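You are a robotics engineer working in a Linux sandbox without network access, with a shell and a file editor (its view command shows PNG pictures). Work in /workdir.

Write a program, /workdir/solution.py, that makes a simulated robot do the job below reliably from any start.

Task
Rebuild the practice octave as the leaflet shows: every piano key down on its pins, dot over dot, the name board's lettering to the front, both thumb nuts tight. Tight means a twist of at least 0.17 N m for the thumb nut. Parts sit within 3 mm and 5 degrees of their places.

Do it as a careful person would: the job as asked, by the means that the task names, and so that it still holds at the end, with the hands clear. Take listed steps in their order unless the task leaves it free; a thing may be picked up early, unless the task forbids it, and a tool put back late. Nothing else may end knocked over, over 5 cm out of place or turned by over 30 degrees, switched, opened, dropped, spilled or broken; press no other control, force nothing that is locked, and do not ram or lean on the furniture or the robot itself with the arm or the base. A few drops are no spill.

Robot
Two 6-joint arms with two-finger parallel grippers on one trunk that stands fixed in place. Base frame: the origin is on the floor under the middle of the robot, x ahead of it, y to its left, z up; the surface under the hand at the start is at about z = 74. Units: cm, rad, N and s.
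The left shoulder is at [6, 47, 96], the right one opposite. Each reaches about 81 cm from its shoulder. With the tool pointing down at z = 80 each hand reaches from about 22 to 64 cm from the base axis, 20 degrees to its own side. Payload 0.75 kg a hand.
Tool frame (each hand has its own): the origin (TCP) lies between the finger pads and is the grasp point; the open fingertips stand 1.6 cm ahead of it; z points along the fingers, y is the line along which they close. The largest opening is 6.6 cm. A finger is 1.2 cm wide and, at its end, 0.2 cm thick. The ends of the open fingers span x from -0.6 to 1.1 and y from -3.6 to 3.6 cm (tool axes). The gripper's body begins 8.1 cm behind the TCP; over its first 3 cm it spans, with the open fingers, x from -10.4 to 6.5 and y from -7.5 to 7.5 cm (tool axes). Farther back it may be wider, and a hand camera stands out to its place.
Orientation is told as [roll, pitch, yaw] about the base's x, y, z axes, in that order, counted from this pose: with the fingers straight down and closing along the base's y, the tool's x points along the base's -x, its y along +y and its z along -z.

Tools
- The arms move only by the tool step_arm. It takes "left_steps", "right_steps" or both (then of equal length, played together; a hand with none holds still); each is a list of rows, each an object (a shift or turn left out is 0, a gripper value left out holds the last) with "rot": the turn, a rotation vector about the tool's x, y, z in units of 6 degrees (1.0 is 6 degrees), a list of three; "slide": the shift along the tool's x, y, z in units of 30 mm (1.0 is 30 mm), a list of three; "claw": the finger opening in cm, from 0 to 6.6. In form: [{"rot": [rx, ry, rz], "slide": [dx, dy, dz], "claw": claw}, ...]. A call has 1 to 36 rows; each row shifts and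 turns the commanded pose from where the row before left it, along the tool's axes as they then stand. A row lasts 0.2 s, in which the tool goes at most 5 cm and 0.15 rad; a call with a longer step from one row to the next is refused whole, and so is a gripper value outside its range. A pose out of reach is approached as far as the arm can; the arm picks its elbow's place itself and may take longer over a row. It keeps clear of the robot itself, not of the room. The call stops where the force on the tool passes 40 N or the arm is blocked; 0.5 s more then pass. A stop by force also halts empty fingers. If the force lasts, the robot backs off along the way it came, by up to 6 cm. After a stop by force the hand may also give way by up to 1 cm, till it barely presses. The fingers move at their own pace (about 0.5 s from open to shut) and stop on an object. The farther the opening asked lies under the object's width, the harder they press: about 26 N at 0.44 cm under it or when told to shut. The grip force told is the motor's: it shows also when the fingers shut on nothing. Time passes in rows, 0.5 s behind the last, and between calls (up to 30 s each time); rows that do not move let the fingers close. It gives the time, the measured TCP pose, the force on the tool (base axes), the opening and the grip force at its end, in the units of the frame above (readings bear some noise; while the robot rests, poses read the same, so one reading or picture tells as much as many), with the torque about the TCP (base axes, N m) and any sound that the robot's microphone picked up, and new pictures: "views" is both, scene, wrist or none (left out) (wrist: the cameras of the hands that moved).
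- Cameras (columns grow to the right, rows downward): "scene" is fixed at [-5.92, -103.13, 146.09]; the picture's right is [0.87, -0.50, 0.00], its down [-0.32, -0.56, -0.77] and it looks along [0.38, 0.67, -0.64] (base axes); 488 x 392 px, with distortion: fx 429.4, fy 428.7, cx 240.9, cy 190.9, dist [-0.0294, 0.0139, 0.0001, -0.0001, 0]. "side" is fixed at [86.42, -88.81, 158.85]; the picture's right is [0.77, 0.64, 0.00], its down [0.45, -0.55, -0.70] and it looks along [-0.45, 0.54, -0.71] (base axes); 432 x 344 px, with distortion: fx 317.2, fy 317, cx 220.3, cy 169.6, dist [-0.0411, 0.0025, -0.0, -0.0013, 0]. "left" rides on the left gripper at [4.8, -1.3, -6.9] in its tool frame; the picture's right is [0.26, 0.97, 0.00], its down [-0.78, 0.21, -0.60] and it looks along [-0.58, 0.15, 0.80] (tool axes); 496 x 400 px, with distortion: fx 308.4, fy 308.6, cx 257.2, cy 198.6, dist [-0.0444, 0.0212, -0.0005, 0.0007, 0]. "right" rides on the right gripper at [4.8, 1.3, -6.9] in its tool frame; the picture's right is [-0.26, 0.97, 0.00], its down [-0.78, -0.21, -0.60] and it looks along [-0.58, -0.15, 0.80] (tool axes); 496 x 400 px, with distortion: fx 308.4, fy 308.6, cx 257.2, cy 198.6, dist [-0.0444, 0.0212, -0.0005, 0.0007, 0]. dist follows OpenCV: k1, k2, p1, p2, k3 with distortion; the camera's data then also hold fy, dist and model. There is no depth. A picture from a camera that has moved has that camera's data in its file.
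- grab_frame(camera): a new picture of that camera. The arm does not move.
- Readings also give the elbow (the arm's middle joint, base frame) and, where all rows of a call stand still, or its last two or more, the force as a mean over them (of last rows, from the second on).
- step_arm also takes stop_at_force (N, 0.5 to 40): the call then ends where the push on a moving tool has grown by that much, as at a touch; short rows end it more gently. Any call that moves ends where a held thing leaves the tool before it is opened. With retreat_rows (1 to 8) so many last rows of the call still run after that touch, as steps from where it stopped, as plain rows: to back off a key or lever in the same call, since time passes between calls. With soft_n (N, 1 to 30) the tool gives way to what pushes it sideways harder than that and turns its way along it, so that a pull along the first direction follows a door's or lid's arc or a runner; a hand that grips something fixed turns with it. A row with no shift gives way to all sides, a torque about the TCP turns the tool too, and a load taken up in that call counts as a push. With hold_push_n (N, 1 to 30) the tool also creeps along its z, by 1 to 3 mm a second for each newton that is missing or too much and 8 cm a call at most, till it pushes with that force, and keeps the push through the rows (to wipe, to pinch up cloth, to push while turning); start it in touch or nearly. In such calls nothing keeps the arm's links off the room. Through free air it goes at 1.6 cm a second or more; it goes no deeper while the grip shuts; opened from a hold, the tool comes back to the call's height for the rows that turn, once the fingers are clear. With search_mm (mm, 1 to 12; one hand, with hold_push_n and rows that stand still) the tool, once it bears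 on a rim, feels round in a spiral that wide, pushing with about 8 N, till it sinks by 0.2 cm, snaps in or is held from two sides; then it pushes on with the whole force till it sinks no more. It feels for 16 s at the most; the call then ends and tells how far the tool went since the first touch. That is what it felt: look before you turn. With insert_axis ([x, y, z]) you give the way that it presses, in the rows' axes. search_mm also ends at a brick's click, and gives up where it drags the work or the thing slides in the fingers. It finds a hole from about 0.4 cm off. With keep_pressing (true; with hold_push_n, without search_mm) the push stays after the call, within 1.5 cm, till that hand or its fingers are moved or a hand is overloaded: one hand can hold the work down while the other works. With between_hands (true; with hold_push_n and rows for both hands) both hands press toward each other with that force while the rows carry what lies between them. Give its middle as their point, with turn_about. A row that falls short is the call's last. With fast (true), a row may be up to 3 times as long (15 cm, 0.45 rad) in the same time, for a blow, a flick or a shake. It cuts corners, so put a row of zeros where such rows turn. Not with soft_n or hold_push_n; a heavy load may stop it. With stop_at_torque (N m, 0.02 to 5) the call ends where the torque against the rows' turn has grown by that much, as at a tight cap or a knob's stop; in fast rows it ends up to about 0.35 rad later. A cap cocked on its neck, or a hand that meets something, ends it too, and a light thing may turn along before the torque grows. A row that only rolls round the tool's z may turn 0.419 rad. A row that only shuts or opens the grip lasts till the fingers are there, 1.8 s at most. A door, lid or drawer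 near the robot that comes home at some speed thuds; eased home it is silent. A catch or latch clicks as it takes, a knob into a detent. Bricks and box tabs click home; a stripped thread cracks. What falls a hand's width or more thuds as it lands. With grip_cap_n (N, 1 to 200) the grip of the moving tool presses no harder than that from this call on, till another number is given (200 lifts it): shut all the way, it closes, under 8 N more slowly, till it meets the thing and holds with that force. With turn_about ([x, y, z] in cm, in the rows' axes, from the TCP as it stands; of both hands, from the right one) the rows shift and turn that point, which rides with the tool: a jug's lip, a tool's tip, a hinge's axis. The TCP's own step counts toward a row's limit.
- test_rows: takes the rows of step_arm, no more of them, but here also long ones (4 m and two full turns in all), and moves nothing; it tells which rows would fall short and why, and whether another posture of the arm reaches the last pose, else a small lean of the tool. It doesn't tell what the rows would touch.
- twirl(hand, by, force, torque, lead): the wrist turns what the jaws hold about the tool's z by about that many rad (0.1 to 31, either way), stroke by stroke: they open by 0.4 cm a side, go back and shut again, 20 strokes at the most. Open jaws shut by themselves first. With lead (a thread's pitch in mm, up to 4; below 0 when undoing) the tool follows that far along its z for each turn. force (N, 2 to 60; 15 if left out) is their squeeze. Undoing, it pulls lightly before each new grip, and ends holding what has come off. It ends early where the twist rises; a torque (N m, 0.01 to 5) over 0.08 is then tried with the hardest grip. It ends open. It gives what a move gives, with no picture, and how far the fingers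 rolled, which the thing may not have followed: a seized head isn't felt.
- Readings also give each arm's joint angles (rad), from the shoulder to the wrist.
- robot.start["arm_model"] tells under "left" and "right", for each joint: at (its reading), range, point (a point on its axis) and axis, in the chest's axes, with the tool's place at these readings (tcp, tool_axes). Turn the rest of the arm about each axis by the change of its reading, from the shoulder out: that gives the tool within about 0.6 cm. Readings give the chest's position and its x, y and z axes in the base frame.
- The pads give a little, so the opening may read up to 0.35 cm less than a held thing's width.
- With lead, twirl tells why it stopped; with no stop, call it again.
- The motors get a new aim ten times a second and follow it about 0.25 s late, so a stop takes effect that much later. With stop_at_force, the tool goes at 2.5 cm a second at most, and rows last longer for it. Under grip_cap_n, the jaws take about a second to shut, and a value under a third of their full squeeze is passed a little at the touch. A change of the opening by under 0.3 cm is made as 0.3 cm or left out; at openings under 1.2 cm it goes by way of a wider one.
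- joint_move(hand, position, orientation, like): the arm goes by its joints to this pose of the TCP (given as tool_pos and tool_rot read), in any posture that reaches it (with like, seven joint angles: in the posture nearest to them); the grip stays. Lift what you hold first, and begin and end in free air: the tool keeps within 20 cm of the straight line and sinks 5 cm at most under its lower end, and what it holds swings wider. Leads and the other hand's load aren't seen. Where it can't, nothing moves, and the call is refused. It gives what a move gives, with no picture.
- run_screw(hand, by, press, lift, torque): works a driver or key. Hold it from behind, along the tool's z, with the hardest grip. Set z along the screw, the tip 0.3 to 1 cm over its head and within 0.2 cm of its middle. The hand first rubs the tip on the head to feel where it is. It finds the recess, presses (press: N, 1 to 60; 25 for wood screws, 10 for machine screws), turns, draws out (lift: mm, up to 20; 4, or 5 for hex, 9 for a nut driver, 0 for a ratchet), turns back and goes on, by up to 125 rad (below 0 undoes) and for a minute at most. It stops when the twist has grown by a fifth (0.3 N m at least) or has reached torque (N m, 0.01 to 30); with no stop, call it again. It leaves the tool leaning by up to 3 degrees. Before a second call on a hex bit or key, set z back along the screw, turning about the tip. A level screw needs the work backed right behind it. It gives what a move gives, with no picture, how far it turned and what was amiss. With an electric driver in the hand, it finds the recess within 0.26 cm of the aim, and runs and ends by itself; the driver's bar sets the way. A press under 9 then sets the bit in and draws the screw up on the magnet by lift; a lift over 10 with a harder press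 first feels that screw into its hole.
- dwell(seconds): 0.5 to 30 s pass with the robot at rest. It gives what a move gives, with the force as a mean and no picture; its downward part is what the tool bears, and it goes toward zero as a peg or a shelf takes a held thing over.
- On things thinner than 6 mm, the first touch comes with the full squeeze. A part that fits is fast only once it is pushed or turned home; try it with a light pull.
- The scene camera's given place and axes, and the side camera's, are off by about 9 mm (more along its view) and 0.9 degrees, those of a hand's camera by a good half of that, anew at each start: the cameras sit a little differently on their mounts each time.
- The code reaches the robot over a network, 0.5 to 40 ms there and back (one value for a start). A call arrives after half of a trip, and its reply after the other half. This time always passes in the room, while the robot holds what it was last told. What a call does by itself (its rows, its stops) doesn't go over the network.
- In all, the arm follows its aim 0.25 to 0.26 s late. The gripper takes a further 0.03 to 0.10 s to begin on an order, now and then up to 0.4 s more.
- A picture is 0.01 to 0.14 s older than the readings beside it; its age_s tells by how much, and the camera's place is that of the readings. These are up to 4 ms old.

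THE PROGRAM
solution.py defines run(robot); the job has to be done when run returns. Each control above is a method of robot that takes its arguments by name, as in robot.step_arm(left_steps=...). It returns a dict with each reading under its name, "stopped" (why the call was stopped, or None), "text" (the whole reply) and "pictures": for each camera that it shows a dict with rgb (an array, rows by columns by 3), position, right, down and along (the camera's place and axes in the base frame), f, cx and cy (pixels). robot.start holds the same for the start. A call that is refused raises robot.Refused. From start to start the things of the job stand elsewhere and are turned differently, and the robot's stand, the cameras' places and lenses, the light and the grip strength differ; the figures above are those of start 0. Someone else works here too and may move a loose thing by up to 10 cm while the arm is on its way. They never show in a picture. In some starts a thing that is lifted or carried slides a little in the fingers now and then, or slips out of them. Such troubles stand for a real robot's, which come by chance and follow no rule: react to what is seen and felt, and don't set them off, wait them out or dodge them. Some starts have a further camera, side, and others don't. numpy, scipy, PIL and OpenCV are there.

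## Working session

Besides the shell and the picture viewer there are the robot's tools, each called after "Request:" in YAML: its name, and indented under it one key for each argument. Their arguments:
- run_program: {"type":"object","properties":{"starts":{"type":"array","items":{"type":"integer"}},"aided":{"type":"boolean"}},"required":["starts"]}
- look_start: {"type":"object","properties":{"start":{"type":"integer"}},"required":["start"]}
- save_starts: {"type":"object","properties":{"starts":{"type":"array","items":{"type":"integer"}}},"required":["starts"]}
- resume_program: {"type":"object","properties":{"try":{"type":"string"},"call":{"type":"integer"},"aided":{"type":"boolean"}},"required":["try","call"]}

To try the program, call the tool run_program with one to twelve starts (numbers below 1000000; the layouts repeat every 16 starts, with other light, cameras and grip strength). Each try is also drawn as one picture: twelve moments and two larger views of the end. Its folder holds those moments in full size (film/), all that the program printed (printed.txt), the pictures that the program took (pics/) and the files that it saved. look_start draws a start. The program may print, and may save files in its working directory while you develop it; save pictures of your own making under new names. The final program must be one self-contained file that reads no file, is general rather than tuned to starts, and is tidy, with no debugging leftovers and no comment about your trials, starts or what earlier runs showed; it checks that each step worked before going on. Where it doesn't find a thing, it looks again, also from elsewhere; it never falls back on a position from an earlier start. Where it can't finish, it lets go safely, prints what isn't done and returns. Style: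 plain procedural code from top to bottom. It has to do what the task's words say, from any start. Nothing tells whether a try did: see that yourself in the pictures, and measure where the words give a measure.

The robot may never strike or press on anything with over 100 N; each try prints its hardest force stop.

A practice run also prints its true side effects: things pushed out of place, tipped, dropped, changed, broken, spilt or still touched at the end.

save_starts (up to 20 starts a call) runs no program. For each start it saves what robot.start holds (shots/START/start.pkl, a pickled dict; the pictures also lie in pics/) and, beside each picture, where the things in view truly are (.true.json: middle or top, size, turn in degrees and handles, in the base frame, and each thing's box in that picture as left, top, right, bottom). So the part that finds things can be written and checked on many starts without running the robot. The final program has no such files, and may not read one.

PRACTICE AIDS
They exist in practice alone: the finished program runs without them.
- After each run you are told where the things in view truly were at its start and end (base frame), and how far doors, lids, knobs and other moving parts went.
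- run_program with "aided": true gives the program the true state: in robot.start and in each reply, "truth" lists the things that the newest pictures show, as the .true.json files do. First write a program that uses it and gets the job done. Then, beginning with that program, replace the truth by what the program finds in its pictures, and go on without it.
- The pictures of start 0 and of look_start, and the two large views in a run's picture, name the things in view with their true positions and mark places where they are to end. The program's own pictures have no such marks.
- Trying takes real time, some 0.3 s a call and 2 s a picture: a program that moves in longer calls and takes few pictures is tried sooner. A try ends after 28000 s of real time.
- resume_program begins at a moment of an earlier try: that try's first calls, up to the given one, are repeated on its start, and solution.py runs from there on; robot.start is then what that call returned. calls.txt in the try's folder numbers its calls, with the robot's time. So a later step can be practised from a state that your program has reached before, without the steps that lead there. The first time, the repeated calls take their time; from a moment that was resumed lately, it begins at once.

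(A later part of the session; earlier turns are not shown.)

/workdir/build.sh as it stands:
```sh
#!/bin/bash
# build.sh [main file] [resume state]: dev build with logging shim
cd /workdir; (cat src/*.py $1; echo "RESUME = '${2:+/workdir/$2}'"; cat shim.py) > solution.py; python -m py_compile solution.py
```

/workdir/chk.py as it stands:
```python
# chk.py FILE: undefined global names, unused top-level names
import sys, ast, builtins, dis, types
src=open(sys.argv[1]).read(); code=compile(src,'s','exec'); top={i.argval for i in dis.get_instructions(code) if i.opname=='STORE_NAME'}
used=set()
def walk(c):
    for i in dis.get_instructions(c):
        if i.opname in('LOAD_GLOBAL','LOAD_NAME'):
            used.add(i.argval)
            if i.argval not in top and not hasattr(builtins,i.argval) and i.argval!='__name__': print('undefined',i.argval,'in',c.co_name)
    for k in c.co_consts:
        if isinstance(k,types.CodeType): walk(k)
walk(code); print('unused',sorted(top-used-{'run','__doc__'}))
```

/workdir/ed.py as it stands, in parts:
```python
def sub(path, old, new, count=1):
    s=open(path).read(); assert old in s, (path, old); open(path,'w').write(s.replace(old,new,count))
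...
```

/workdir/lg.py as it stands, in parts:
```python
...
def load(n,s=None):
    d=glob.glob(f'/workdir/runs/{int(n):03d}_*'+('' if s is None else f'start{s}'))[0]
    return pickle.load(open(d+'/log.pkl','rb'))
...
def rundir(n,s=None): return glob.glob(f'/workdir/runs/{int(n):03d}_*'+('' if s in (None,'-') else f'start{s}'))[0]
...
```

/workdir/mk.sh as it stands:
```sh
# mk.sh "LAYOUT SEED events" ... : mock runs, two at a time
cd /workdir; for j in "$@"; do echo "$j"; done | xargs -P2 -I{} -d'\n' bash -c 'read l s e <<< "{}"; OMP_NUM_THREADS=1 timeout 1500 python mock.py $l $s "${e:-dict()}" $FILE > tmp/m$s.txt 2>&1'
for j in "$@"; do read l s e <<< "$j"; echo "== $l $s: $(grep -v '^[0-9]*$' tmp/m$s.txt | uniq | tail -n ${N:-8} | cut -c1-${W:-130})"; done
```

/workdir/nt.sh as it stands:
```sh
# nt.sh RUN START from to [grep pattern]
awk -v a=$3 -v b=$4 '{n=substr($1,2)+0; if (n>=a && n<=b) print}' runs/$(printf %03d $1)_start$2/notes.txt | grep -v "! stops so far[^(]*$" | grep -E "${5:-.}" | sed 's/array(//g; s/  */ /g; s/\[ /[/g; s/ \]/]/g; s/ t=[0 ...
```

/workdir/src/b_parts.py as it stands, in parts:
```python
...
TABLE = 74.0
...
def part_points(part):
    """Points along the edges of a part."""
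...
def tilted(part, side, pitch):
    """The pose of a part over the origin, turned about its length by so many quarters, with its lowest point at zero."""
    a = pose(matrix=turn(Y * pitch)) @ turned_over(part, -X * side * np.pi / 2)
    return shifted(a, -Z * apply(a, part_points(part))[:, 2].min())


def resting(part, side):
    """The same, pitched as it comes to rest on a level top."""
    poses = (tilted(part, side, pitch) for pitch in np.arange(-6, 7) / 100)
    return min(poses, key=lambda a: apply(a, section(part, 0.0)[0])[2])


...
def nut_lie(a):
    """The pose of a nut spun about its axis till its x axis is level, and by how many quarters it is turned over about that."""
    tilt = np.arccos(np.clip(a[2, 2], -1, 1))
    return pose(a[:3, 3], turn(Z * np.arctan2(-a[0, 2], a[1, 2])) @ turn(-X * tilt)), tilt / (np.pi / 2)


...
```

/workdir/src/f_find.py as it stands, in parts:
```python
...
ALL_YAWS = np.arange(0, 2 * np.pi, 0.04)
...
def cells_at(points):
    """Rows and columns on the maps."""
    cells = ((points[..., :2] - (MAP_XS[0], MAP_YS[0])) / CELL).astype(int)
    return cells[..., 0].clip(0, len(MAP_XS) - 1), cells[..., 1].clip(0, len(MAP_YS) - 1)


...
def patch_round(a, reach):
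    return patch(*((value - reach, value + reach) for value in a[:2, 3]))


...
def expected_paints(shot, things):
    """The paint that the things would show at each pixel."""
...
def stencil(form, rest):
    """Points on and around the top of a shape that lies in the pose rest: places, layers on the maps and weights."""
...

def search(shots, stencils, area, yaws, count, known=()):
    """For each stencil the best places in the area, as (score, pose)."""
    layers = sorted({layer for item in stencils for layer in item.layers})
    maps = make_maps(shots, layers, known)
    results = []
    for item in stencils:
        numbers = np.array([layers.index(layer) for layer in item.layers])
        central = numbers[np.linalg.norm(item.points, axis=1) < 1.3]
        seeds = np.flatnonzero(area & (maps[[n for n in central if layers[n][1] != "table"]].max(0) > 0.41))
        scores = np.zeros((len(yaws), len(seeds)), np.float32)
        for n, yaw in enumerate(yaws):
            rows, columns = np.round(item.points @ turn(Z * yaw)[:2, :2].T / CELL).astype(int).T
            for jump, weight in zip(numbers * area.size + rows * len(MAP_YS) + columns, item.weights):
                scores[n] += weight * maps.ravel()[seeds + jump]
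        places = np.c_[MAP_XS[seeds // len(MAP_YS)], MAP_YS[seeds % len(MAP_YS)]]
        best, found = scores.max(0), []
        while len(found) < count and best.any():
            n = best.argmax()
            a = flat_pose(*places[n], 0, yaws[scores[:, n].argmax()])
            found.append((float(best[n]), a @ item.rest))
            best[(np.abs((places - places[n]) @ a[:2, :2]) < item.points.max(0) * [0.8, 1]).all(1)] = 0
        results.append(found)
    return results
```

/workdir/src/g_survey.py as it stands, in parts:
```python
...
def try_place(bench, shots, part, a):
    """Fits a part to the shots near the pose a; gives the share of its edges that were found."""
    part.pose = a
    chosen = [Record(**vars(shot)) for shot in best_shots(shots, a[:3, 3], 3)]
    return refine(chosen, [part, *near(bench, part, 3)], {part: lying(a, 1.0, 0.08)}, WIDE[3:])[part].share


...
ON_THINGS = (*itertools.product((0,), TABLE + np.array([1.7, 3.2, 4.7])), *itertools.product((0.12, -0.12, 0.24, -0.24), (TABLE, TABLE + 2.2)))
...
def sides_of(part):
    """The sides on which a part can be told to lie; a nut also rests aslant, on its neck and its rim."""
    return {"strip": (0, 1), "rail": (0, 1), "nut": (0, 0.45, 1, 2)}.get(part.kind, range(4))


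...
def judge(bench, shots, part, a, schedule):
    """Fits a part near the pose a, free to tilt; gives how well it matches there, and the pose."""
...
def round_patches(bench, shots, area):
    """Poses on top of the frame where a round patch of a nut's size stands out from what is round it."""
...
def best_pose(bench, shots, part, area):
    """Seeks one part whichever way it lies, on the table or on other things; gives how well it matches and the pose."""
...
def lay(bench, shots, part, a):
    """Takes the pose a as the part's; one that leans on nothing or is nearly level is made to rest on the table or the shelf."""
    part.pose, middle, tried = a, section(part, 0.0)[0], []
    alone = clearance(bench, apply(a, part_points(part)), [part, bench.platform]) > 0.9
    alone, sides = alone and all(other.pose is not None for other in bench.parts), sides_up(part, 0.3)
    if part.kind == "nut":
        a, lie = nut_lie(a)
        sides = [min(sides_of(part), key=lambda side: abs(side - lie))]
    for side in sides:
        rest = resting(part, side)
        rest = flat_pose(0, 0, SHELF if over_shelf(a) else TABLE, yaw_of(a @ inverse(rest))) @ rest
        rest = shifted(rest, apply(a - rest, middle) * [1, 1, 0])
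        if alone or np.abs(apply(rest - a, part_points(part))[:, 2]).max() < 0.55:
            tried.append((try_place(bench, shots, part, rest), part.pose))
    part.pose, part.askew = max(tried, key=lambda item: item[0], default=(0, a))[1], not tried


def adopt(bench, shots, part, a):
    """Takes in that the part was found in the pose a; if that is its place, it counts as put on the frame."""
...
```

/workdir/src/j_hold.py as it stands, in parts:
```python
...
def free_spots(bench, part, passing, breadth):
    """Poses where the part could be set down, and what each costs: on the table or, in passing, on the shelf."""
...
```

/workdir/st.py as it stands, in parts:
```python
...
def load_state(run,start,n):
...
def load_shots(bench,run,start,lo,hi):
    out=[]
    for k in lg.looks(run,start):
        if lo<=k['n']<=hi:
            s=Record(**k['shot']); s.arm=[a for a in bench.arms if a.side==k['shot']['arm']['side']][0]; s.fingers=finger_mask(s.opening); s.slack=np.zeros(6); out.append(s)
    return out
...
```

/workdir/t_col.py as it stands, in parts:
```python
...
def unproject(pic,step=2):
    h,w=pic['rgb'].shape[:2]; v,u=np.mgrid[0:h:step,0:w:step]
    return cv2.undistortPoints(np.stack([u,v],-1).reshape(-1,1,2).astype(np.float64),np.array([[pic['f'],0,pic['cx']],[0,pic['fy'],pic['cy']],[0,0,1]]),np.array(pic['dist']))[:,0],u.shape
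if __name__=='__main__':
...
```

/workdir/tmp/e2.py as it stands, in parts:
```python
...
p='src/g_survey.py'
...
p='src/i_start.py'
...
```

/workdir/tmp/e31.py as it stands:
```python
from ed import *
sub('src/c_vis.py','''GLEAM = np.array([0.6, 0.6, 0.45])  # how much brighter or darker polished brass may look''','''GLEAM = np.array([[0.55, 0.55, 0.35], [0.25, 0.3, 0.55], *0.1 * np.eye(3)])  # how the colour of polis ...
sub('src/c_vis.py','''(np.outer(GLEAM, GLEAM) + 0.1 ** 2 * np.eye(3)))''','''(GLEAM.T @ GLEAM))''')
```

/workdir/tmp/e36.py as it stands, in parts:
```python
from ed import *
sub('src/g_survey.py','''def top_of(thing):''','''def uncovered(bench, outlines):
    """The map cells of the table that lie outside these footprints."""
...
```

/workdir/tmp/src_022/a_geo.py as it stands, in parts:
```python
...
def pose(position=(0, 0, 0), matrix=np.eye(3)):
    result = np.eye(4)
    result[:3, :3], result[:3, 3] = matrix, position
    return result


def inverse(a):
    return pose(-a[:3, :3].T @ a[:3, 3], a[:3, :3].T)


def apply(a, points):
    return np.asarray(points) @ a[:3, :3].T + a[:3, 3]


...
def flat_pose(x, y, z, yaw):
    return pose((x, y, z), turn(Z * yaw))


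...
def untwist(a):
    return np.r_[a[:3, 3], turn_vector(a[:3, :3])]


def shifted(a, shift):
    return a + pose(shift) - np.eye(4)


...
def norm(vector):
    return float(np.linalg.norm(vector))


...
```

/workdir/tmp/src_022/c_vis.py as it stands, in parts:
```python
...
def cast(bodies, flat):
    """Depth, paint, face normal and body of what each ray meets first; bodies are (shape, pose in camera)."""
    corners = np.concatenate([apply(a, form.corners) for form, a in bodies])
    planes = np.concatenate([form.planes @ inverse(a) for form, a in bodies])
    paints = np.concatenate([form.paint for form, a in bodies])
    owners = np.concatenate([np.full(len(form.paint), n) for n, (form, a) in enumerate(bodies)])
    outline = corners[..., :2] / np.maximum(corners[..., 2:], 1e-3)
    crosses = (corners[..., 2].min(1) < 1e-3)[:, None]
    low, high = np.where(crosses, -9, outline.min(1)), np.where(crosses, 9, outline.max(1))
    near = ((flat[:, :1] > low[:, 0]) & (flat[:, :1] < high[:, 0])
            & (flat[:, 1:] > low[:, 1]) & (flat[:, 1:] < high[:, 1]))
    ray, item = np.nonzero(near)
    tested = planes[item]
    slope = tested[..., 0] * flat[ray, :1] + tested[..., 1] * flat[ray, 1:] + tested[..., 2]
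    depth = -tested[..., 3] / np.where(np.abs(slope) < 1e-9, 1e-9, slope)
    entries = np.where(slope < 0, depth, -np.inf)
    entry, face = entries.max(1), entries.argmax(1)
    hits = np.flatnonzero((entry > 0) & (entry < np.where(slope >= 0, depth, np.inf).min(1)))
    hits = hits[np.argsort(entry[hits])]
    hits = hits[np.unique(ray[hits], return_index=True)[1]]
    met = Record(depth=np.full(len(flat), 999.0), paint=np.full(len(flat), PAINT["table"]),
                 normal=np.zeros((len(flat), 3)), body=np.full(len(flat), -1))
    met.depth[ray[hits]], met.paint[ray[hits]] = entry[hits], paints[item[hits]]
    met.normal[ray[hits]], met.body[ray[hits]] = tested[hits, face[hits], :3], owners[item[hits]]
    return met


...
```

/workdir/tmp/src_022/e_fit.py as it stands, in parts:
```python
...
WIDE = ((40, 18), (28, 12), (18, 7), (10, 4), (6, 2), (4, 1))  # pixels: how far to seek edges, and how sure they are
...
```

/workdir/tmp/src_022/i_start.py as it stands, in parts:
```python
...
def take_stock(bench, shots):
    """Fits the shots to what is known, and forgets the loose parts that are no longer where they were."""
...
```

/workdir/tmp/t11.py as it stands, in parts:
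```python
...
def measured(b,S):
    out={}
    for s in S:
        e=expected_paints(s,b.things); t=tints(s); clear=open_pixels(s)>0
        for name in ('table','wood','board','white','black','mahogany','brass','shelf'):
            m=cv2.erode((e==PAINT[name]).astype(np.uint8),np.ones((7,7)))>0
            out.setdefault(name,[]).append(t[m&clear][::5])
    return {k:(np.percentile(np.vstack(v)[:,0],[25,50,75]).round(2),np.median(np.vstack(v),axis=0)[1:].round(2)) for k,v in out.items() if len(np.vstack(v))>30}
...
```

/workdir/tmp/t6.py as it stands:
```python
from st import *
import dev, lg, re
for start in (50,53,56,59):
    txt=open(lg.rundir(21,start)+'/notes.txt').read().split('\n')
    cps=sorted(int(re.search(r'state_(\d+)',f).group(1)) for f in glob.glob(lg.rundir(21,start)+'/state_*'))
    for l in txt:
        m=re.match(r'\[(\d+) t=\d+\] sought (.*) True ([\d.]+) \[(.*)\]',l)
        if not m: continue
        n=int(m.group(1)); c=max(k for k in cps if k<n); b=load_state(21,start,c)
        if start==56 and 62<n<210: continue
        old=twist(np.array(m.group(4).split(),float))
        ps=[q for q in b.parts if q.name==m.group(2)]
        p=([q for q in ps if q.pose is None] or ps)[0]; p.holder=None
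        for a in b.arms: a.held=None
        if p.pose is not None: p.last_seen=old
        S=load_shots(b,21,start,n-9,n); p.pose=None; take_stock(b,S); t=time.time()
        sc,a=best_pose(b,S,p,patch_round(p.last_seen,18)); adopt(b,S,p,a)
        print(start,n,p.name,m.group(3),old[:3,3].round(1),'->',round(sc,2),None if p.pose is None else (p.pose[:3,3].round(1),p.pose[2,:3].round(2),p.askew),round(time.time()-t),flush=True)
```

Request:
resume_program:
  try: "022_start74"
  call: 776

```text
start 74: the program ran to its end; ended at 2065 s after 196 calls; force stops 0; side effects: none; picture: runs/023_start74/film.png
truly, at the start (base frame, cm): red dot piano key middle [34.1, -35.5, 74.9], turned -92.0 degrees; orange dot piano key middle [38.3, 17.6, 74.9], turned -88.0 degrees; yellow dot piano key middle [36.5, -45.8, 74.9], turned -90.0 degrees; green dot piano key middle [35.8, 0.8, 74.9], turned -89.0 degrees; teal dot piano key middle [38.5, 27.3, 74.9], turned -91.0 degrees; blue dot piano key middle [34.2, -61.0, 74.9], turned -91.0 degrees; purple dot piano key middle [34.6, 12.1, 74.9], turned -89.0 degrees; pink dot piano key middle [36.1, -41.5, 74.9], turned -89.0 degrees; black piano key middle [41.0, 22.1, 75.5], turned -92.0 degrees; black piano key middle [34.9, 6.8, 75.5], turned -81.0 degrees; black piano key middle [31.8, -31.1, 75.5], turned -90.0 degrees; black piano key middle [32.8, -53.9, 75.5], turned -79.0 degrees; black piano key middle [47.2, 35.7, 75.5], turned -104.0 degrees; cheek block middle [69.1, 8.9, 76.2], turned 56.0 degrees; cheek block middle [60.5, -7.5, 76.2], turned 39.0 degrees; front strip middle [55.0, 17.5, 75.1], turned -95.0 degrees
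truly, at the end (base frame, cm): red dot piano key middle [38.1, -8.8, 77.8], turned -90.0 degrees; orange dot piano key middle [38.0, -11.1, 77.8], turned -91.0 degrees; yellow dot piano key middle [38.1, -13.5, 77.8], turned -91.0 degrees; green dot piano key middle [38.1, -15.9, 77.8], turned -90.0 degrees; teal dot piano key middle [38.1, -18.2, 77.8], turned -90.0 degrees; blue dot piano key middle [38.0, -20.5, 77.8], turned -90.0 degrees; purple dot piano key middle [38.0, -22.9, 77.8], turned -91.0 degrees; pink dot piano key middle [37.9, -25.3, 77.8], turned -91.0 degrees; black piano key middle [40.4, -12.6, 78.4], turned -91.0 degrees; black piano key middle [40.4, -16.8, 78.4], turned -90.0 degrees; black piano key middle [40.3, -19.4, 78.4], turned -91.0 degrees; black piano key middle [40.4, -22.1, 78.4], turned -91.0 degrees; black piano key middle [40.5, -9.8, 78.4], turned -91.0 degrees; cheek block middle [31.2, -6.2, 77.9], turned -91.0 degrees; cheek block middle [30.9, -27.7, 77.9], turned -91.0 degrees; front strip middle [24.3, -17.0, 76.8], turned -91.0 degrees
Setback: the thumb nut is not on its stud.
The octave is rebuilt and both thumb nuts are tight.
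```

```bash
cd /workdir; W=150 ./nt.sh 23 74 776 1000 'sought|SETBACK|==|set down|inspect|nut |sight|turned|tight|pressed|checked|threaded|hover' | head -120
```

```text
[786] sought thumb nut True 0.65 [54.364 -42.762 73.774 -0.16 0.099 -1.656]
[786] == thumb nut right 0.0 0 0 False
[788] sight thumb nut right 0.54 0.49 98.0 [0.028 0.062 -0. 0. 0. -0.] [-0.003 0.076 -0.087 -0.001 0. 0.]
[790] sight thumb nut right 0.48 0.46 119.0 [0.011 0.004 -0. 0. 0. -0.004] [-0.002 0.14 -0.186 -0.001 0. -0.]
[794] inspect 0.45 0.46 123.0 0.0 0.0 [-0.02 0.018 -0.048 -0. 0. 0.] [0. 0. 0. 0. 0. 0.]
[796] inspect 0.45 0.45 115.0 0.62 369.0 [-0.003 0.011 0.003 -0. -0. 0.] [-0.065 -0.077 0.124 0.001 -0.001 0.]
[799] inspect 0.44 0.44 120.0 0.62 360.0 [-0.007 0.011 0.006 -0. -0. 0.] [-0.031 -0.044 0.116 0. -0.003 0.]
[799] hover [0.085 0.069 1.496 0. -0.001 -0.] -1.5
[801] inspect 0.44 0.43 120.0 0.62 330.0 [-0.007 0.014 0.009 -0. -0. 0.] [-0.038 -0.045 0.125 0.001 -0.002 -0.001]
[801] threaded [0.013 0.022 0.63 0.001 0.005 0.002] [-0.2, 0.8, -0.9]
[802] turned 2.42 [0.204 -0.093 0.623] [2.7, 0.7, 1.4] [-0.09, 0.28, -0.01]
[805] nut [-0.009 0.005 0.605 -0.003 -0.001 0.] 0.19 0.17 130.0 0.53 [0.065 -0.096 0.067 0.001 -0. 0.001]
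[807] nut [-0.003 0.011 0.458 -0.001 -0.001 0.] 0.12 0.09 131.0 0.65 [-0.075 -0.069 0.175 0. 0.001 0.002]
[809] nut [-0.001 -0.005 0.758 0.001 0. -0.] 0.07 0.05 129.0 0.49 [-0.003 0.004 0.068 -0.001 0.002 0.002]
[809] SETBACK the thumb nut is not on its stud
[820] sought thumb nut True 0.7 [55.5 -29.249 75.491 3.06 0.648 0.034]
[820] == thumb nut right 6.55 0.66 0 False
[822] sight thumb nut right 0.6 0.62 123.0 [0.016 -0.005 0. 0. 0. 0.002] [-0.01 -0.033 0.199 0.001 -0.001 -0.001]
[824] sight thumb nut right 0.54 0.54 144.0 [0.014 0.021 0. 0. 0. 0.005] [-0.033 -0.038 0.155 -0.001 -0.001 -0.002]
[828] inspect 0.55 0.53 129.0 0.43 368.0 [-0.034 0.087 -0.089 -0.001 0. 0.] [0.019 0.022 0.09 -0.001 0.001 -0.001]
[830] inspect 0.62 0.62 116.0 0.0 0.0 [-0.014 0.003 -0.003 -0.001 0. 0.] [0. 0. 0. 0. 0. 0.]
[833] set down [0.035 0.068 0.146 0.005 -0.003 -0.001] 0.7
[845] sought thumb nut True 0.53 [53.773 -38.059 75.108 1.569 0.019 0.019]
[845] == thumb nut right 1.61 0.66 0 False
[847] sight thumb nut right 0.61 0.61 97.0 [-0.036 0.012 0. -0. 0. 0.005] [0.011 -0.114 0.048 -0.002 0.003 0.002]
[850] sight thumb nut right 0.58 0.6 121.0 [-0.003 -0.038 0. -0. 0. 0.007] [0.014 -0.113 0.056 -0.001 0.002 0.001]
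[854] inspect 0.63 0.62 108.0 0.3 166.0 [0.025 0.003 -0.04 -0. 0. -0.] [0.006 -0.066 -0.009 0.001 0. 0.]
[856] inspect 0.6 0.56 111.0 0.0 0.0 [0.012 0.133 0.014 0.001 0. -0.] [0. 0. 0. 0. 0. 0.]
[859] set down [0.054 -0. 0.122 0.002 0.002 -0.] -0.7
[871] sought thumb nut True 0.69 [54.105 -38.827 73.919 0.046 0.036 3.134]
[871] == thumb nut right 0.0 0 0 False
[873] sight thumb nut right 0.67 0.66 99.0 [-0.029 -0.001 0. 0. 0. -0.001] [0.004 -0.071 0.097 0. 0. 0.]
[875] sight thumb nut right 0.67 0.67 119.0 [-0. 0.027 0. 0. 0. -0.003] [-0.002 -0.076 0.107 0. -0. -0.]
[879] inspect 0.64 0.64 119.0 0.0 0.0 [-0.013 0.02 -0.028 -0. 0. 0.] [0. 0. 0. 0. 0. 0.]
[881] inspect 0.64 0.65 115.0 0.62 382.0 [-0.007 0.014 0.014 -0. 0. -0.] [0.01 -0.033 0.134 -0. 0. -0.]
[883] inspect 0.64 0.65 119.0 0.63 348.0 [-0.002 0.011 0.002 -0. 0. 0.] [0.015 -0.046 0.13 -0. -0.002 0.]
[883] hover [-0.017 0.057 1.444 -0.001 0.002 0.] -2.3
[885] inspect 0.64 0.64 119.0 0.62 328.0 [0.002 0.011 -0.005 -0. 0. -0.] [0.023 -0.046 0.11 -0.001 -0.001 0.]
[885] threaded [-0.001 0.065 0.834 -0.001 0.002 0.001] [-3.6, -0.7, 3.4]
[887] inspect 0.63 0.63 119.0 0.64 336.0 [0.001 0.012 -0.001 -0. 0. 0.] [0.029 -0.032 0.143 -0.001 -0.001 0.]
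[889] inspect 0.64 0.64 119.0 0.63 339.0 [0.002 0.01 -0.004 -0. 0. 0.] [0.024 -0.049 0.131 -0.001 -0.001 0.001]
[889] hover [-0.007 -0.027 1.283 -0.001 0.002 0.001] -1.9
[891] inspect 0.62 0.63 120.0 0.61 329.0 [-0.012 0.016 0.014 -0. 0. -0.] [0.077 -0.023 0.165 -0.001 -0. -0.001]
[891] threaded [-0.029 0.04 0.695 0.001 0.001 0.003] [-4.5, -2.0, -2.9]
[892] turned 2.42 [0.051 0.02 0.565] [-5.6, -2.8, 1.4] [0.07, -0.18, 0.05]
[895] nut [-0.025 -0.043 0.569 0.004 -0.003 0.] 0.56 0.58 129.0 0.53 [-0.092 -0.086 0.09 0. 0.003 -0.001]
[898] turned 2.42 [0.147 0.198 0.48] [-0.7, -0.1, 4.8] [-0.15, 0.34, 0.01]
[901] nut [-0.02 -0.041 0.521 0.004 -0.003 -0.] 0.57 0.58 132.0 0.53 [-0.025 -0.084 0.074 0.002 0.002 0.001]
[904] turned 2.42 [0.015 -0.035 0.45] [4.7, 1.7, 0.1] [-0.14, 0.15, 0.01]
[907] nut [-0.018 -0.033 0.457 0.002 -0.002 0.] 0.55 0.57 135.0 0.54 [0. -0.053 0.065 0.001 0.002 0.001]
[911] turned 2.41 [-0.044 0.01 0.405] [-2.0, -0.6, 0.0] [-0.04, -0.06, 0.03]
[914] nut [-0.021 -0.032 0.383 0.002 -0.003 -0.] 0.55 0.57 134.0 0.54 [-0.005 -0.041 0.047 0.003 0.002 0.001]
[917] turned 2.41 [0.005 0.023 0.313] [-1.4, -1.0, -0.4] [0.02, -0.22, 0.0]
[920] nut [-0.023 -0.032 0.308 0.003 -0.003 -0.] 0.54 0.55 135.0 0.54 [-0.031 -0.032 0.076 0.002 0.002 0.001]
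[924] turned 2.42 [-0.002 0.049 0.249] [3.1, 0.7, 0.7] [-0.11, 0.11, 0.0]
[927] nut [-0.019 -0.027 0.243 0.002 -0.003 -0.] 0.53 0.54 135.0 0.54 [-0.01 -0.059 0.061 0.003 0.001 0.001]
[930] turned 2.41 [-0.041 -0.033 0.163] [-1.7, -1.8, -0.2] [-0.05, -0.35, 0.07]
[933] nut [-0.024 -0.039 0.158 0.003 -0.003 -0.] 0.55 0.57 135.0 0.53 [-0.022 -0.062 0.054 0.001 0.001 0.]
[939] turned 2.42 [-0.037 0.007 0.109] [3.2, 0.8, 0.3] [0.06, 0.22, -0.02]
[942] nut [-0.023 -0.04 0.084 0.004 -0.003 -0.] 0.56 0.57 135.0 0.53 [-0.025 -0.079 0.081 0.001 0.001 0.]
[948] turned 2.41 [-0.021 -0.006 -0.006] [3.8, 0.8, -0.8] [-0.04, 0.24, 0.01]
[951] nut [-0.029 -0.034 0.01 0.004 -0.004 0.] 0.5 0.5 135.0 0.54 [-0.039 -0.068 0.076 0.001 0. 0.001]
[955] turned -1.96 [-0.036 -0.035 -0.] [3.4, 0.0, 0.2] [-0.08, 0.24, -0.03]
[956] tight 0.24 2.24
[957] tight 0.28 2.24
[958] tight 0.38 2.24
[962] checked 0.68 0.72 79.0 [-0.039 -0.012 -0.038 0.001 -0.006 0.] [-0.046 -0.031] [25.226 -17.014 74. 0. 0. -0.012] [-0.048 -0.052 0.076 -0. 0.001 0
[971] review thumb nut 0.64 89.0 [-0.04 -0.012 -0.027 -0.04 -0.013 -0.028]
[971] review thumb nut 0.6 127.0 [-0.017 -0.005 -0.039 -0.017 -0.005 -0.032]
```

View /workdir/runs/023_start74/film.png

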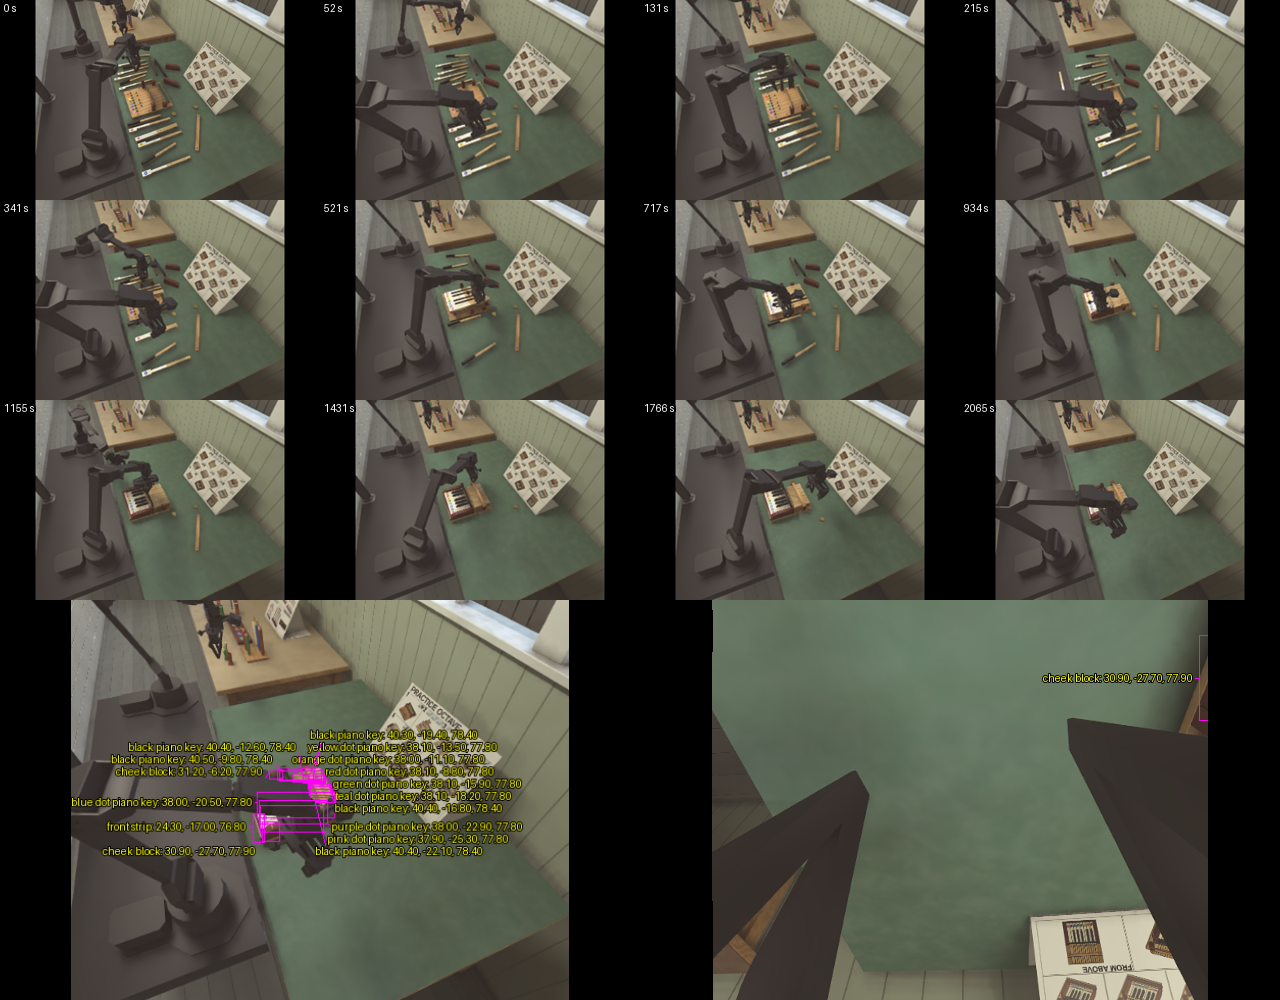

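```bash
cd /workdir && ls runs/023_start74/state_* | tr '\n' ' '; cat > tmp/t10.py <<'E'
from st import *
for run,state,lo,hi,xy in ((23,776,777,786,(54.4,-42.75)),(22,776,777,786,(54.5,-42.7)),(23,809,810,820,(55.5,-29.25)),(23,861,862,871,(54.1,-38.83))):
    b=load_state(run,74,state); p=[q for q in b.parts if q.pose is None][0]; S=load_shots(b,run,74,lo,hi); take_stock(b,S); out=[]
    for side in (0,2):
        a=flat_pose(*xy,TABLE,0)@resting(p,side)
        sc,a2=judge(b,S,p,a,WIDE[2:]); sh=try_place(b,S,p,a)
        out.append((side,round(sc,2),a2[2,3].round(2),a2[2,2].round(3),round(sh,2))); p.pose=None
    print(run,hi,out)
E
python - < tmp/t10.py | sed 's/np.float64//g'
```

```text
runs/023_start74/state_776.pkl runs/023_start74/state_809.pkl runs/023_start74/state_835.pkl runs/023_start74/state_861.pkl runs/023_start74/state_962.pkl runs/023_start74/state_971.pkl Traceback (most recent call last):
  File "<stdin>", line 3, in <module>
  File "/workdir/st.py", line 12, in load_state
    read_arms(bench,[e for e in L if e['n']==n][0]['r']); return bench
                    ~~~~~~~~~~~~~~~~~~~~~~~~~~~^^^
IndexError: list index out of range
```

```bash
cd /workdir && sed -i "s/read_arms(bench,\[e for e in L if e\['n'\]==n\]\[0\]\['r'\])/read_arms(bench,([e['r'] for e in L if e['n']==n] or [s])[0])/" st.py && python - < tmp/t10.py | sed 's/np.float64//g'
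```

```text
23 786 [(0, (0.58), (73.82), (0.978), (0.58)), (2, (0.65), (75.51), (-1.0), (0.65))]
22 786 [(0, (0.6), (73.83), (0.972), (0.58)), (2, (0.66), (75.51), (-1.0), (0.65))]
23 820 [(0, (0.0), (73.54), (0.998), (0.59)), (2, (0.69), (75.49), (-1.0), (0.68))]
23 871 [(0, (0.68), (73.94), (0.999), (0.67)), (2, (0.53), (75.8), (-1.0), (0.49))]
```

```bash
cd /workdir && python - <<'E'
from ed import *
sub('src/g_survey.py','''        a, lie = nut_lie(a)
        sides = [min(sides_of(part), key=lambda side: abs(side - lie))]
''','''        a, sides, alone = nut_lie(a)[0], sides_of(part), alone or apply(a, part_points(part))[:, 2].min() < TABLE + 0.55
''')
E
cat > tmp/t10.py <<'E'
from st import *
for run,state,lo,hi in ((23,776,777,786),(23,809,810,820),(23,835,836,845),(23,861,862,871),(22,750,751,761)):
    b=load_state(run,74,state); p=[q for q in b.parts if q.pose is None][0]; S=load_shots(b,run,74,lo,hi); take_stock(b,S)
    sc,a=best_pose(b,S,p,patch_round(p.last_seen,18)); adopt(b,S,p,a)
    print(run,hi,round(sc,2),a[2,:3].round(2),p.pose[:3,3].round(2),p.pose[2,:3].round(2),p.askew)
E
python - < tmp/t10.py; grep checkpoint runs/023_start74/notes.txt | tr '\n' ' '; grep checkpoint runs/900_start2/notes.txt | tail -1; free -m | head -2
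```

```text
23 786 0.66 [ 0.01 -0.01 -1.  ] [ 54.59 -42.7   75.45] [ 0. -0. -1.] False
23 820 0.7 [-0.02 -0.02 -1.  ] [ 55.52 -29.23  75.45] [ 0. -0. -1.] False
23 845 0.53 [-0.  1. -0.] [ 53.74 -38.01  75.2 ] [-0.06 -1.   -0.  ] False
23 871 0.69 [-0.   -0.01  1.  ] [ 54.14 -38.75  74.  ] [-0. -0.  1.] False
22 761 0.52 [ 0. -1. -0.] [ 54.24 -40.09  75.2 ] [-0.06 -1.    0.  ] False
[776 t=0] checkpoint 87 MB [776 t=0] checkpoint 87 MB [776 t=0] checkpoint 87 MB [776 t=0] checkpoint 87 MB [809 t=1619] checkpoint 483 MB [835 t=1680] checkpoint 483 MB [861 t=1744] checkpoint 500 MB [962 t=2039] checkpoint 551 MB [971 t=2056] checkpoint 551 MB [265 t=695] checkpoint 586 MB
               total        used        free      shared  buff/cache   available
Mem:            3984         346        3514          13         357        3638
```

```bash
cd /workdir && grep checkpoint runs/900_start2/notes.txt | head -8 | tr '\n' ' '; cat > tmp/t10.py <<'E'
from st import *
import tracemalloc, dev
b=load_state(23,74,809); p=[q for q in b.parts if q.pose is None][0]; S=load_shots(b,23,74,810,820)
def peak(name,f):
    tracemalloc.start(); t=time.time(); r=f(); print(name,tracemalloc.get_traced_memory()[1]>>20,'MB',round(time.time()-t,1)); tracemalloc.stop(); return r
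peak('stock',lambda:take_stock(b,S))
peak('expected',lambda:expected_paints(S[0],b.things))
peak('round',lambda:round_patches(b,S,patch_round(p.last_seen,18)))
k=b.parts[0]
pats=peak('stencils',lambda:[stencil(k.form, shifted(tilted(k, side, pitch), Z * level)) for side in sides_of(k) for pitch, level in ON_THINGS])
print(len({l for s in pats for l in s.layers}))
peak('search',lambda:search(S,pats,patch_round(p.last_seen,18),ALL_YAWS,3,b.things))
peak('spots',lambda:free_spots(b,k,True,2))
E
python - < tmp/t10.py
```

```text
[0 t=0] checkpoint 119 MB [38 t=75] checkpoint 491 MB [38 t=75] checkpoint 491 MB [38 t=75] checkpoint 491 MB [64 t=133] checkpoint 491 MB [73 t=150] checkpoint 491 MB [111 t=250] checkpoint 491 MB [179 t=454] checkpoint 491 MB stock 237 MB 2.6
expected 107 MB 0.1
round 25 MB 0.2
stencils 1 MB 0.2
59
search 226 MB 20.8
spots 4 MB 0.3
```

```bash
cd /workdir && python - <<'E'
from ed import *
sub('src/c_vis.py','''    planes = np.concatenate([form.planes @ inverse(a) for form, a in bodies])
''','''    planes, flat = np.concatenate([form.planes @ inverse(a) for form, a in bodies], dtype=np.float32), flat.astype(np.float32)
''')
E
python - < tmp/t10.py; python - < tmp/t6.py 2>&1 | tail -12; sed -n 100,131p src/a_geo.py
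```

```text
stock 124 MB 1.7
expected 57 MB 0.0
round 25 MB 0.2
stencils 1 MB 0.2
59
search 180 MB 20.7
spots 4 MB 0.3
56 380 black key 0.61 [54.1 35.7 74. ] -> 0.61 (array([54.2, 35.7, 74. ]), array([-0., -0.,  1.]), False) 9
59 60 name board 0.45 [36.1 39.3 74.4] -> 0.53 (array([36. , 39.4, 74.5]), array([-0.,  1.,  0.]), False) 5
59 100 name board 0.67 [ 38.9 -75.2  74. ] -> 0.67 (array([ 38.9, -75.1,  74. ]), array([-0., -0.,  1.]), False) 5
59 125 front strip 0.61 [42.1 37.  74.6] -> 0.61 (array([42. , 37. , 74.6]), array([ 0.,  1., -0.]), False) 4
59 165 front strip 0.56 [ 53.9 -72.1  73.9] -> 0.54 (array([ 53.9, -72. ,  76.2]), array([-0.,  0., -1.]), False) 3
59 188 thumb nut 0.66 [ 53.5 -56.6  74. ] -> 0.71 (array([ 53.5, -56.6,  74. ]), array([0., 0., 1.]), False) 8
59 213 cheek block 0.57 [55.6  5.8 73.9] -> 0.57 (array([55.8,  5.7, 74. ]), array([ 0., -0.,  1.]), False) 7
59 235 black key 0.64 [38.9 33.  74. ] -> 0.63 (array([38.9, 33. , 74. ]), array([-0.,  0.,  1.]), False) 8
59 308 rail 0.61 [ 38.9 -69.1  74. ] -> 0.61 (array([ 38.9, -69.1,  74. ]), array([-0.,  0.,  1.]), False) 3
59 366 front strip 0.5 [35.9 -0.1 74. ] -> 0.49 (array([35.9, -0. , 74. ]), array([0., 0., 1.]), False) 4
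59 411 name board 0.54 [35.8 24.9 74.5] -> 0.58 (array([35.8, 24.9, 74.5]), array([ 0.,  1., -0.]), False) 5
59 451 name board 0.66 [ 41.7 -75.1  74. ] -> 0.66 (array([ 41.7, -75. ,  74. ]), array([ 0., -0.,  1.]), False) 5
    return solid(list(itertools.product(xs, ys, zs)), paint, traced)


def rod(x, y, radius, zs, paint, sides=12, traced=True):
    angles = (np.arange(sides) + 0.5) * 2 * np.pi / sides
    radius = radius * (1 + 3.3 / sides ** 2)
    return solid([(x + radius * np.cos(a), y + radius * np.sin(a), z) for z in zs for a in angles], paint, traced)


def padded(rows, length):
    return rows[np.minimum(np.arange(length), len(rows) - 1)]


def shape(solids):
    """Packs solids into arrays of corners, face planes and edges."""
    all_planes, edges, faces = [], [], []
    for number, item in enumerate(solids):
        planes = ConvexHull(item.points).equations
        planes = planes[np.unique(planes.round(4) + 0.0, axis=0, return_index=True)[1]]
        on_face = np.abs(item.points @ planes[:, :3].T + planes[:, 3]) < 1e-4
        all_planes.append(padded(planes, 18))
        for i, j in itertools.combinations(range(len(planes)), 2) if item.traced else ():
            shared = np.flatnonzero(on_face[:, i] & on_face[:, j])
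            if len(shared) == 2:
                edges.append((number, *shared))
                faces.append((planes[i], planes[j]))
    corners = np.array([padded(item.points, 32) for item in solids])
    edges, faces = np.array(edges, int).reshape(-1, 3), np.array(faces).reshape(-1, 2, 4)
    return Record(corners=corners, planes=np.array(all_planes), paint=np.array([item.paint for item in solids]),
                  edges=edges, ends=corners[edges[:, :1], edges[:, 1:]], faces=faces,
                  sharp=(faces[:, 0, :3] * faces[:, 1, :3]).sum(1) < 0.68,
                  low=corners.min((0, 1)), high=corners.max((0, 1)))
```

```bash
cd /workdir && ./build.sh main.py; python chk.py solution.py | grep -v _L; time bash mk.sh "1 3 dict(drop={3:3})" "13 4 dict(drop={20:3},spin=5)"
```

```text
unused ['_os', '_refine']
== 1 3:    <mock 102> orange key fell [  0.277  -1.689 -10.168   0.024  -0.186  -0.239] up [ 0.183 -0.037  0.982]
Setback: the orange key slipped out of the hand.
   <mock 120> hit red key 0.29 -0.36
   <mock 120> hit frame -0.11 -0.32
Setback: the orange key is not where it was.
Setback: the hands cannot get at the cheek block.
Not done: cheek block, cheek block, front strip, name board, rail, thumb nut, thumb nut.
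mock: placed 13 nuts [None, None] calls 554 real 145
== 13 4:    <mock 450> cheek block fell [-1.675 -2.372 -9.708  1.571 -0.125 -0.295] up [-0.  1. -0.]
Setback: the cheek block slipped out of the hand.
   <mock 574> hit frame 3.78 -0.22
   <mock 576> hit frame 3.53 -0.24
   <mock 577> hit frame 2.45 -0.22
Setback: the hands cannot get at the rail.
Not done: rail, thumb nut, thumb nut.
mock: placed 17 nuts [None, None] calls 602 real 151
real	2m31.914s
user	4m49.231s
sys	0m4.509s
```

```bash
cd /workdir && ./nt.sh 900 3 400 600 'draw|==|SETBACK' | head -5; ./nt.sh 900 4 560 620 'draw|==|SETBACK' | head -5; cat > tmp/t10.py <<'E'
from st import *
import re
for seed in (3,4):
    cps=sorted(int(re.search(r'state_(\d+)',f).group(1)) for f in glob.glob(lg.rundir(900,seed)+'/state_*'))
    b=load_state(900,seed,cps[-1])
    print([a.offsets.round(3) for a in b.arms], untwist(b.frame.pose).round(1))
    for p in b.parts:
        if not p.base: print(p.name,untwist(p.pose)[[0,1,5]].round(2),[round(norm((p.pose[:3,3]-a.shoulder)[:2]),1) for a in b.arms], round(float(b.backdrop[cells_at(p.pose[:3,3])]),1))
LAY=pickle.load(open('tmp/layouts.pkl','rb'))
for L in range(16):
    f,poses=LAY[L]; print(L,[(k,*np.round(untwist(poses[k])[[0,1,5]],1).tolist(),round(min(norm((poses[k][:3,3]-a.shoulder)[:2]) for a in b.arms))) for k in range(20) if min(norm((poses[k][:3,3]-a.shoulder)[:2]) for a in b.arms)>65])
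E
python - < tmp/t10.py | sed 's/np.float64//g'
```

```text
[406] == black key left 1.56 0 0 True
[422] == black key right 0.0 0 0 False
[442] == black key left 1.39 0 0 True
[458] == black key right 0.3 -0.1 0 False
[478] == black key left 1.33 0 0 True
[585] draw near rail right 6 [1.418] 0.3
[601] draw near rail right 1 [2.759] 0.48
[601] SETBACK the hands cannot get at the rail
[601] draw near rail right 1 [2.759] 0.48
[601] SETBACK the hands cannot get at the rail
[array([-0.006, -0.007, -0.009, -0.015,  0.008, -0.006]), array([ 0.041, -0.021, -0.001, -0.023, -0.004, -0.004])] [ 24.3 -16.4  74.    0.   -0.    0. ]
cheek block [67.21  6.09 -1.87] [81.0, 73.6] 13.8
cheek block [ 57.94 -29.08  -1.89] [54.9, 92.1] 22.5
front strip [55.73 16.64 -1.59] [80.8, 58.3] 28.0
name board [59.64 20.34  1.62] [86.1, 59.9] 27.0
rail [ 66.13 -16.12  -1.4 ] [67.6, 87.2] 14.4
thumb nut [ 53.98 -39.28   3.09] [48.6, 98.7] 28.4
thumb nut [ 55.95 -45.3    3.01] [50.0, 104.9] 28.3
[array([ 0.005,  0.004, -0.014,  0.09 , -0.031,  0.026]), array([-0.013,  0.002,  0.01 ,  0.026, -0.023,  0.001])] [27.7 -3.4 74.   0.  -0.  -0. ]
rail [ 68.91 -41.12   1.56] [63.2, 108.3] 16.6
thumb nut [ 66.91 -22.92  -2.68] [65.5, 92.7] 13.5
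thumb nut [ 64.32 -29.33  -0.08] [60.9, 96.1] 16.2
0 [(15, 58.0, -2.3, 1.6, 69), (16, 54.7, 3.3, -1.5, 65)]
1 [(13, 67.2, 6.2, -1.9, 74), (17, 66.1, -16.0, -1.4, 68)]
2 [(14, 59.7, -4.7, 2.2, 68), (15, 67.6, 25.5, 1.2, 65)]
3 [(14, 61.3, -8.4, 3.0, 67), (15, 68.2, 20.1, 2.0, 68)]
4 [(13, 63.5, -0.1, 2.4, 74), (16, 69.6, 23.1, 1.3, 68), (19, 66.7, -19.0, 0.1, 67)]
5 [(14, 62.5, -6.4, -1.1, 70), (16, 63.7, 11.4, 1.1, 68), (18, 74.4, -36.8, -1.7, 69)]
6 [(14, 61.7, -10.2, 1.9, 67)]
7 [(13, 60.7, -3.5, -2.3, 70)]
8 [(13, 63.1, -6.3, -0.3, 70), (16, 62.9, 15.2, -1.2, 65)]
9 [(14, 63.8, -4.5, -2.0, 72), (16, 63.9, 16.5, 1.6, 65), (18, 71.0, -33.3, -1.5, 66)]
10 [(13, 69.0, 8.6, 2.5, 74), (14, 60.4, -7.7, 2.3, 67)]
11 []
12 [(13, 55.5, -0.8, 1.6, 68), (14, 74.0, -37.0, 2.8, 69)]
13 [(13, 67.3, -7.6, 0.4, 73), (14, 70.2, 14.3, -1.3, 72), (17, 74.7, -41.1, -1.6, 69), (18, 66.9, -22.9, -1.5, 65)]
14 [(13, 62.1, -4.7, -3.0, 70), (14, 78.4, -42.1, -1.7, 73), (15, 68.2, 12.5, 1.6, 71), (16, 62.2, 9.9, 1.5, 67)]
15 []
```

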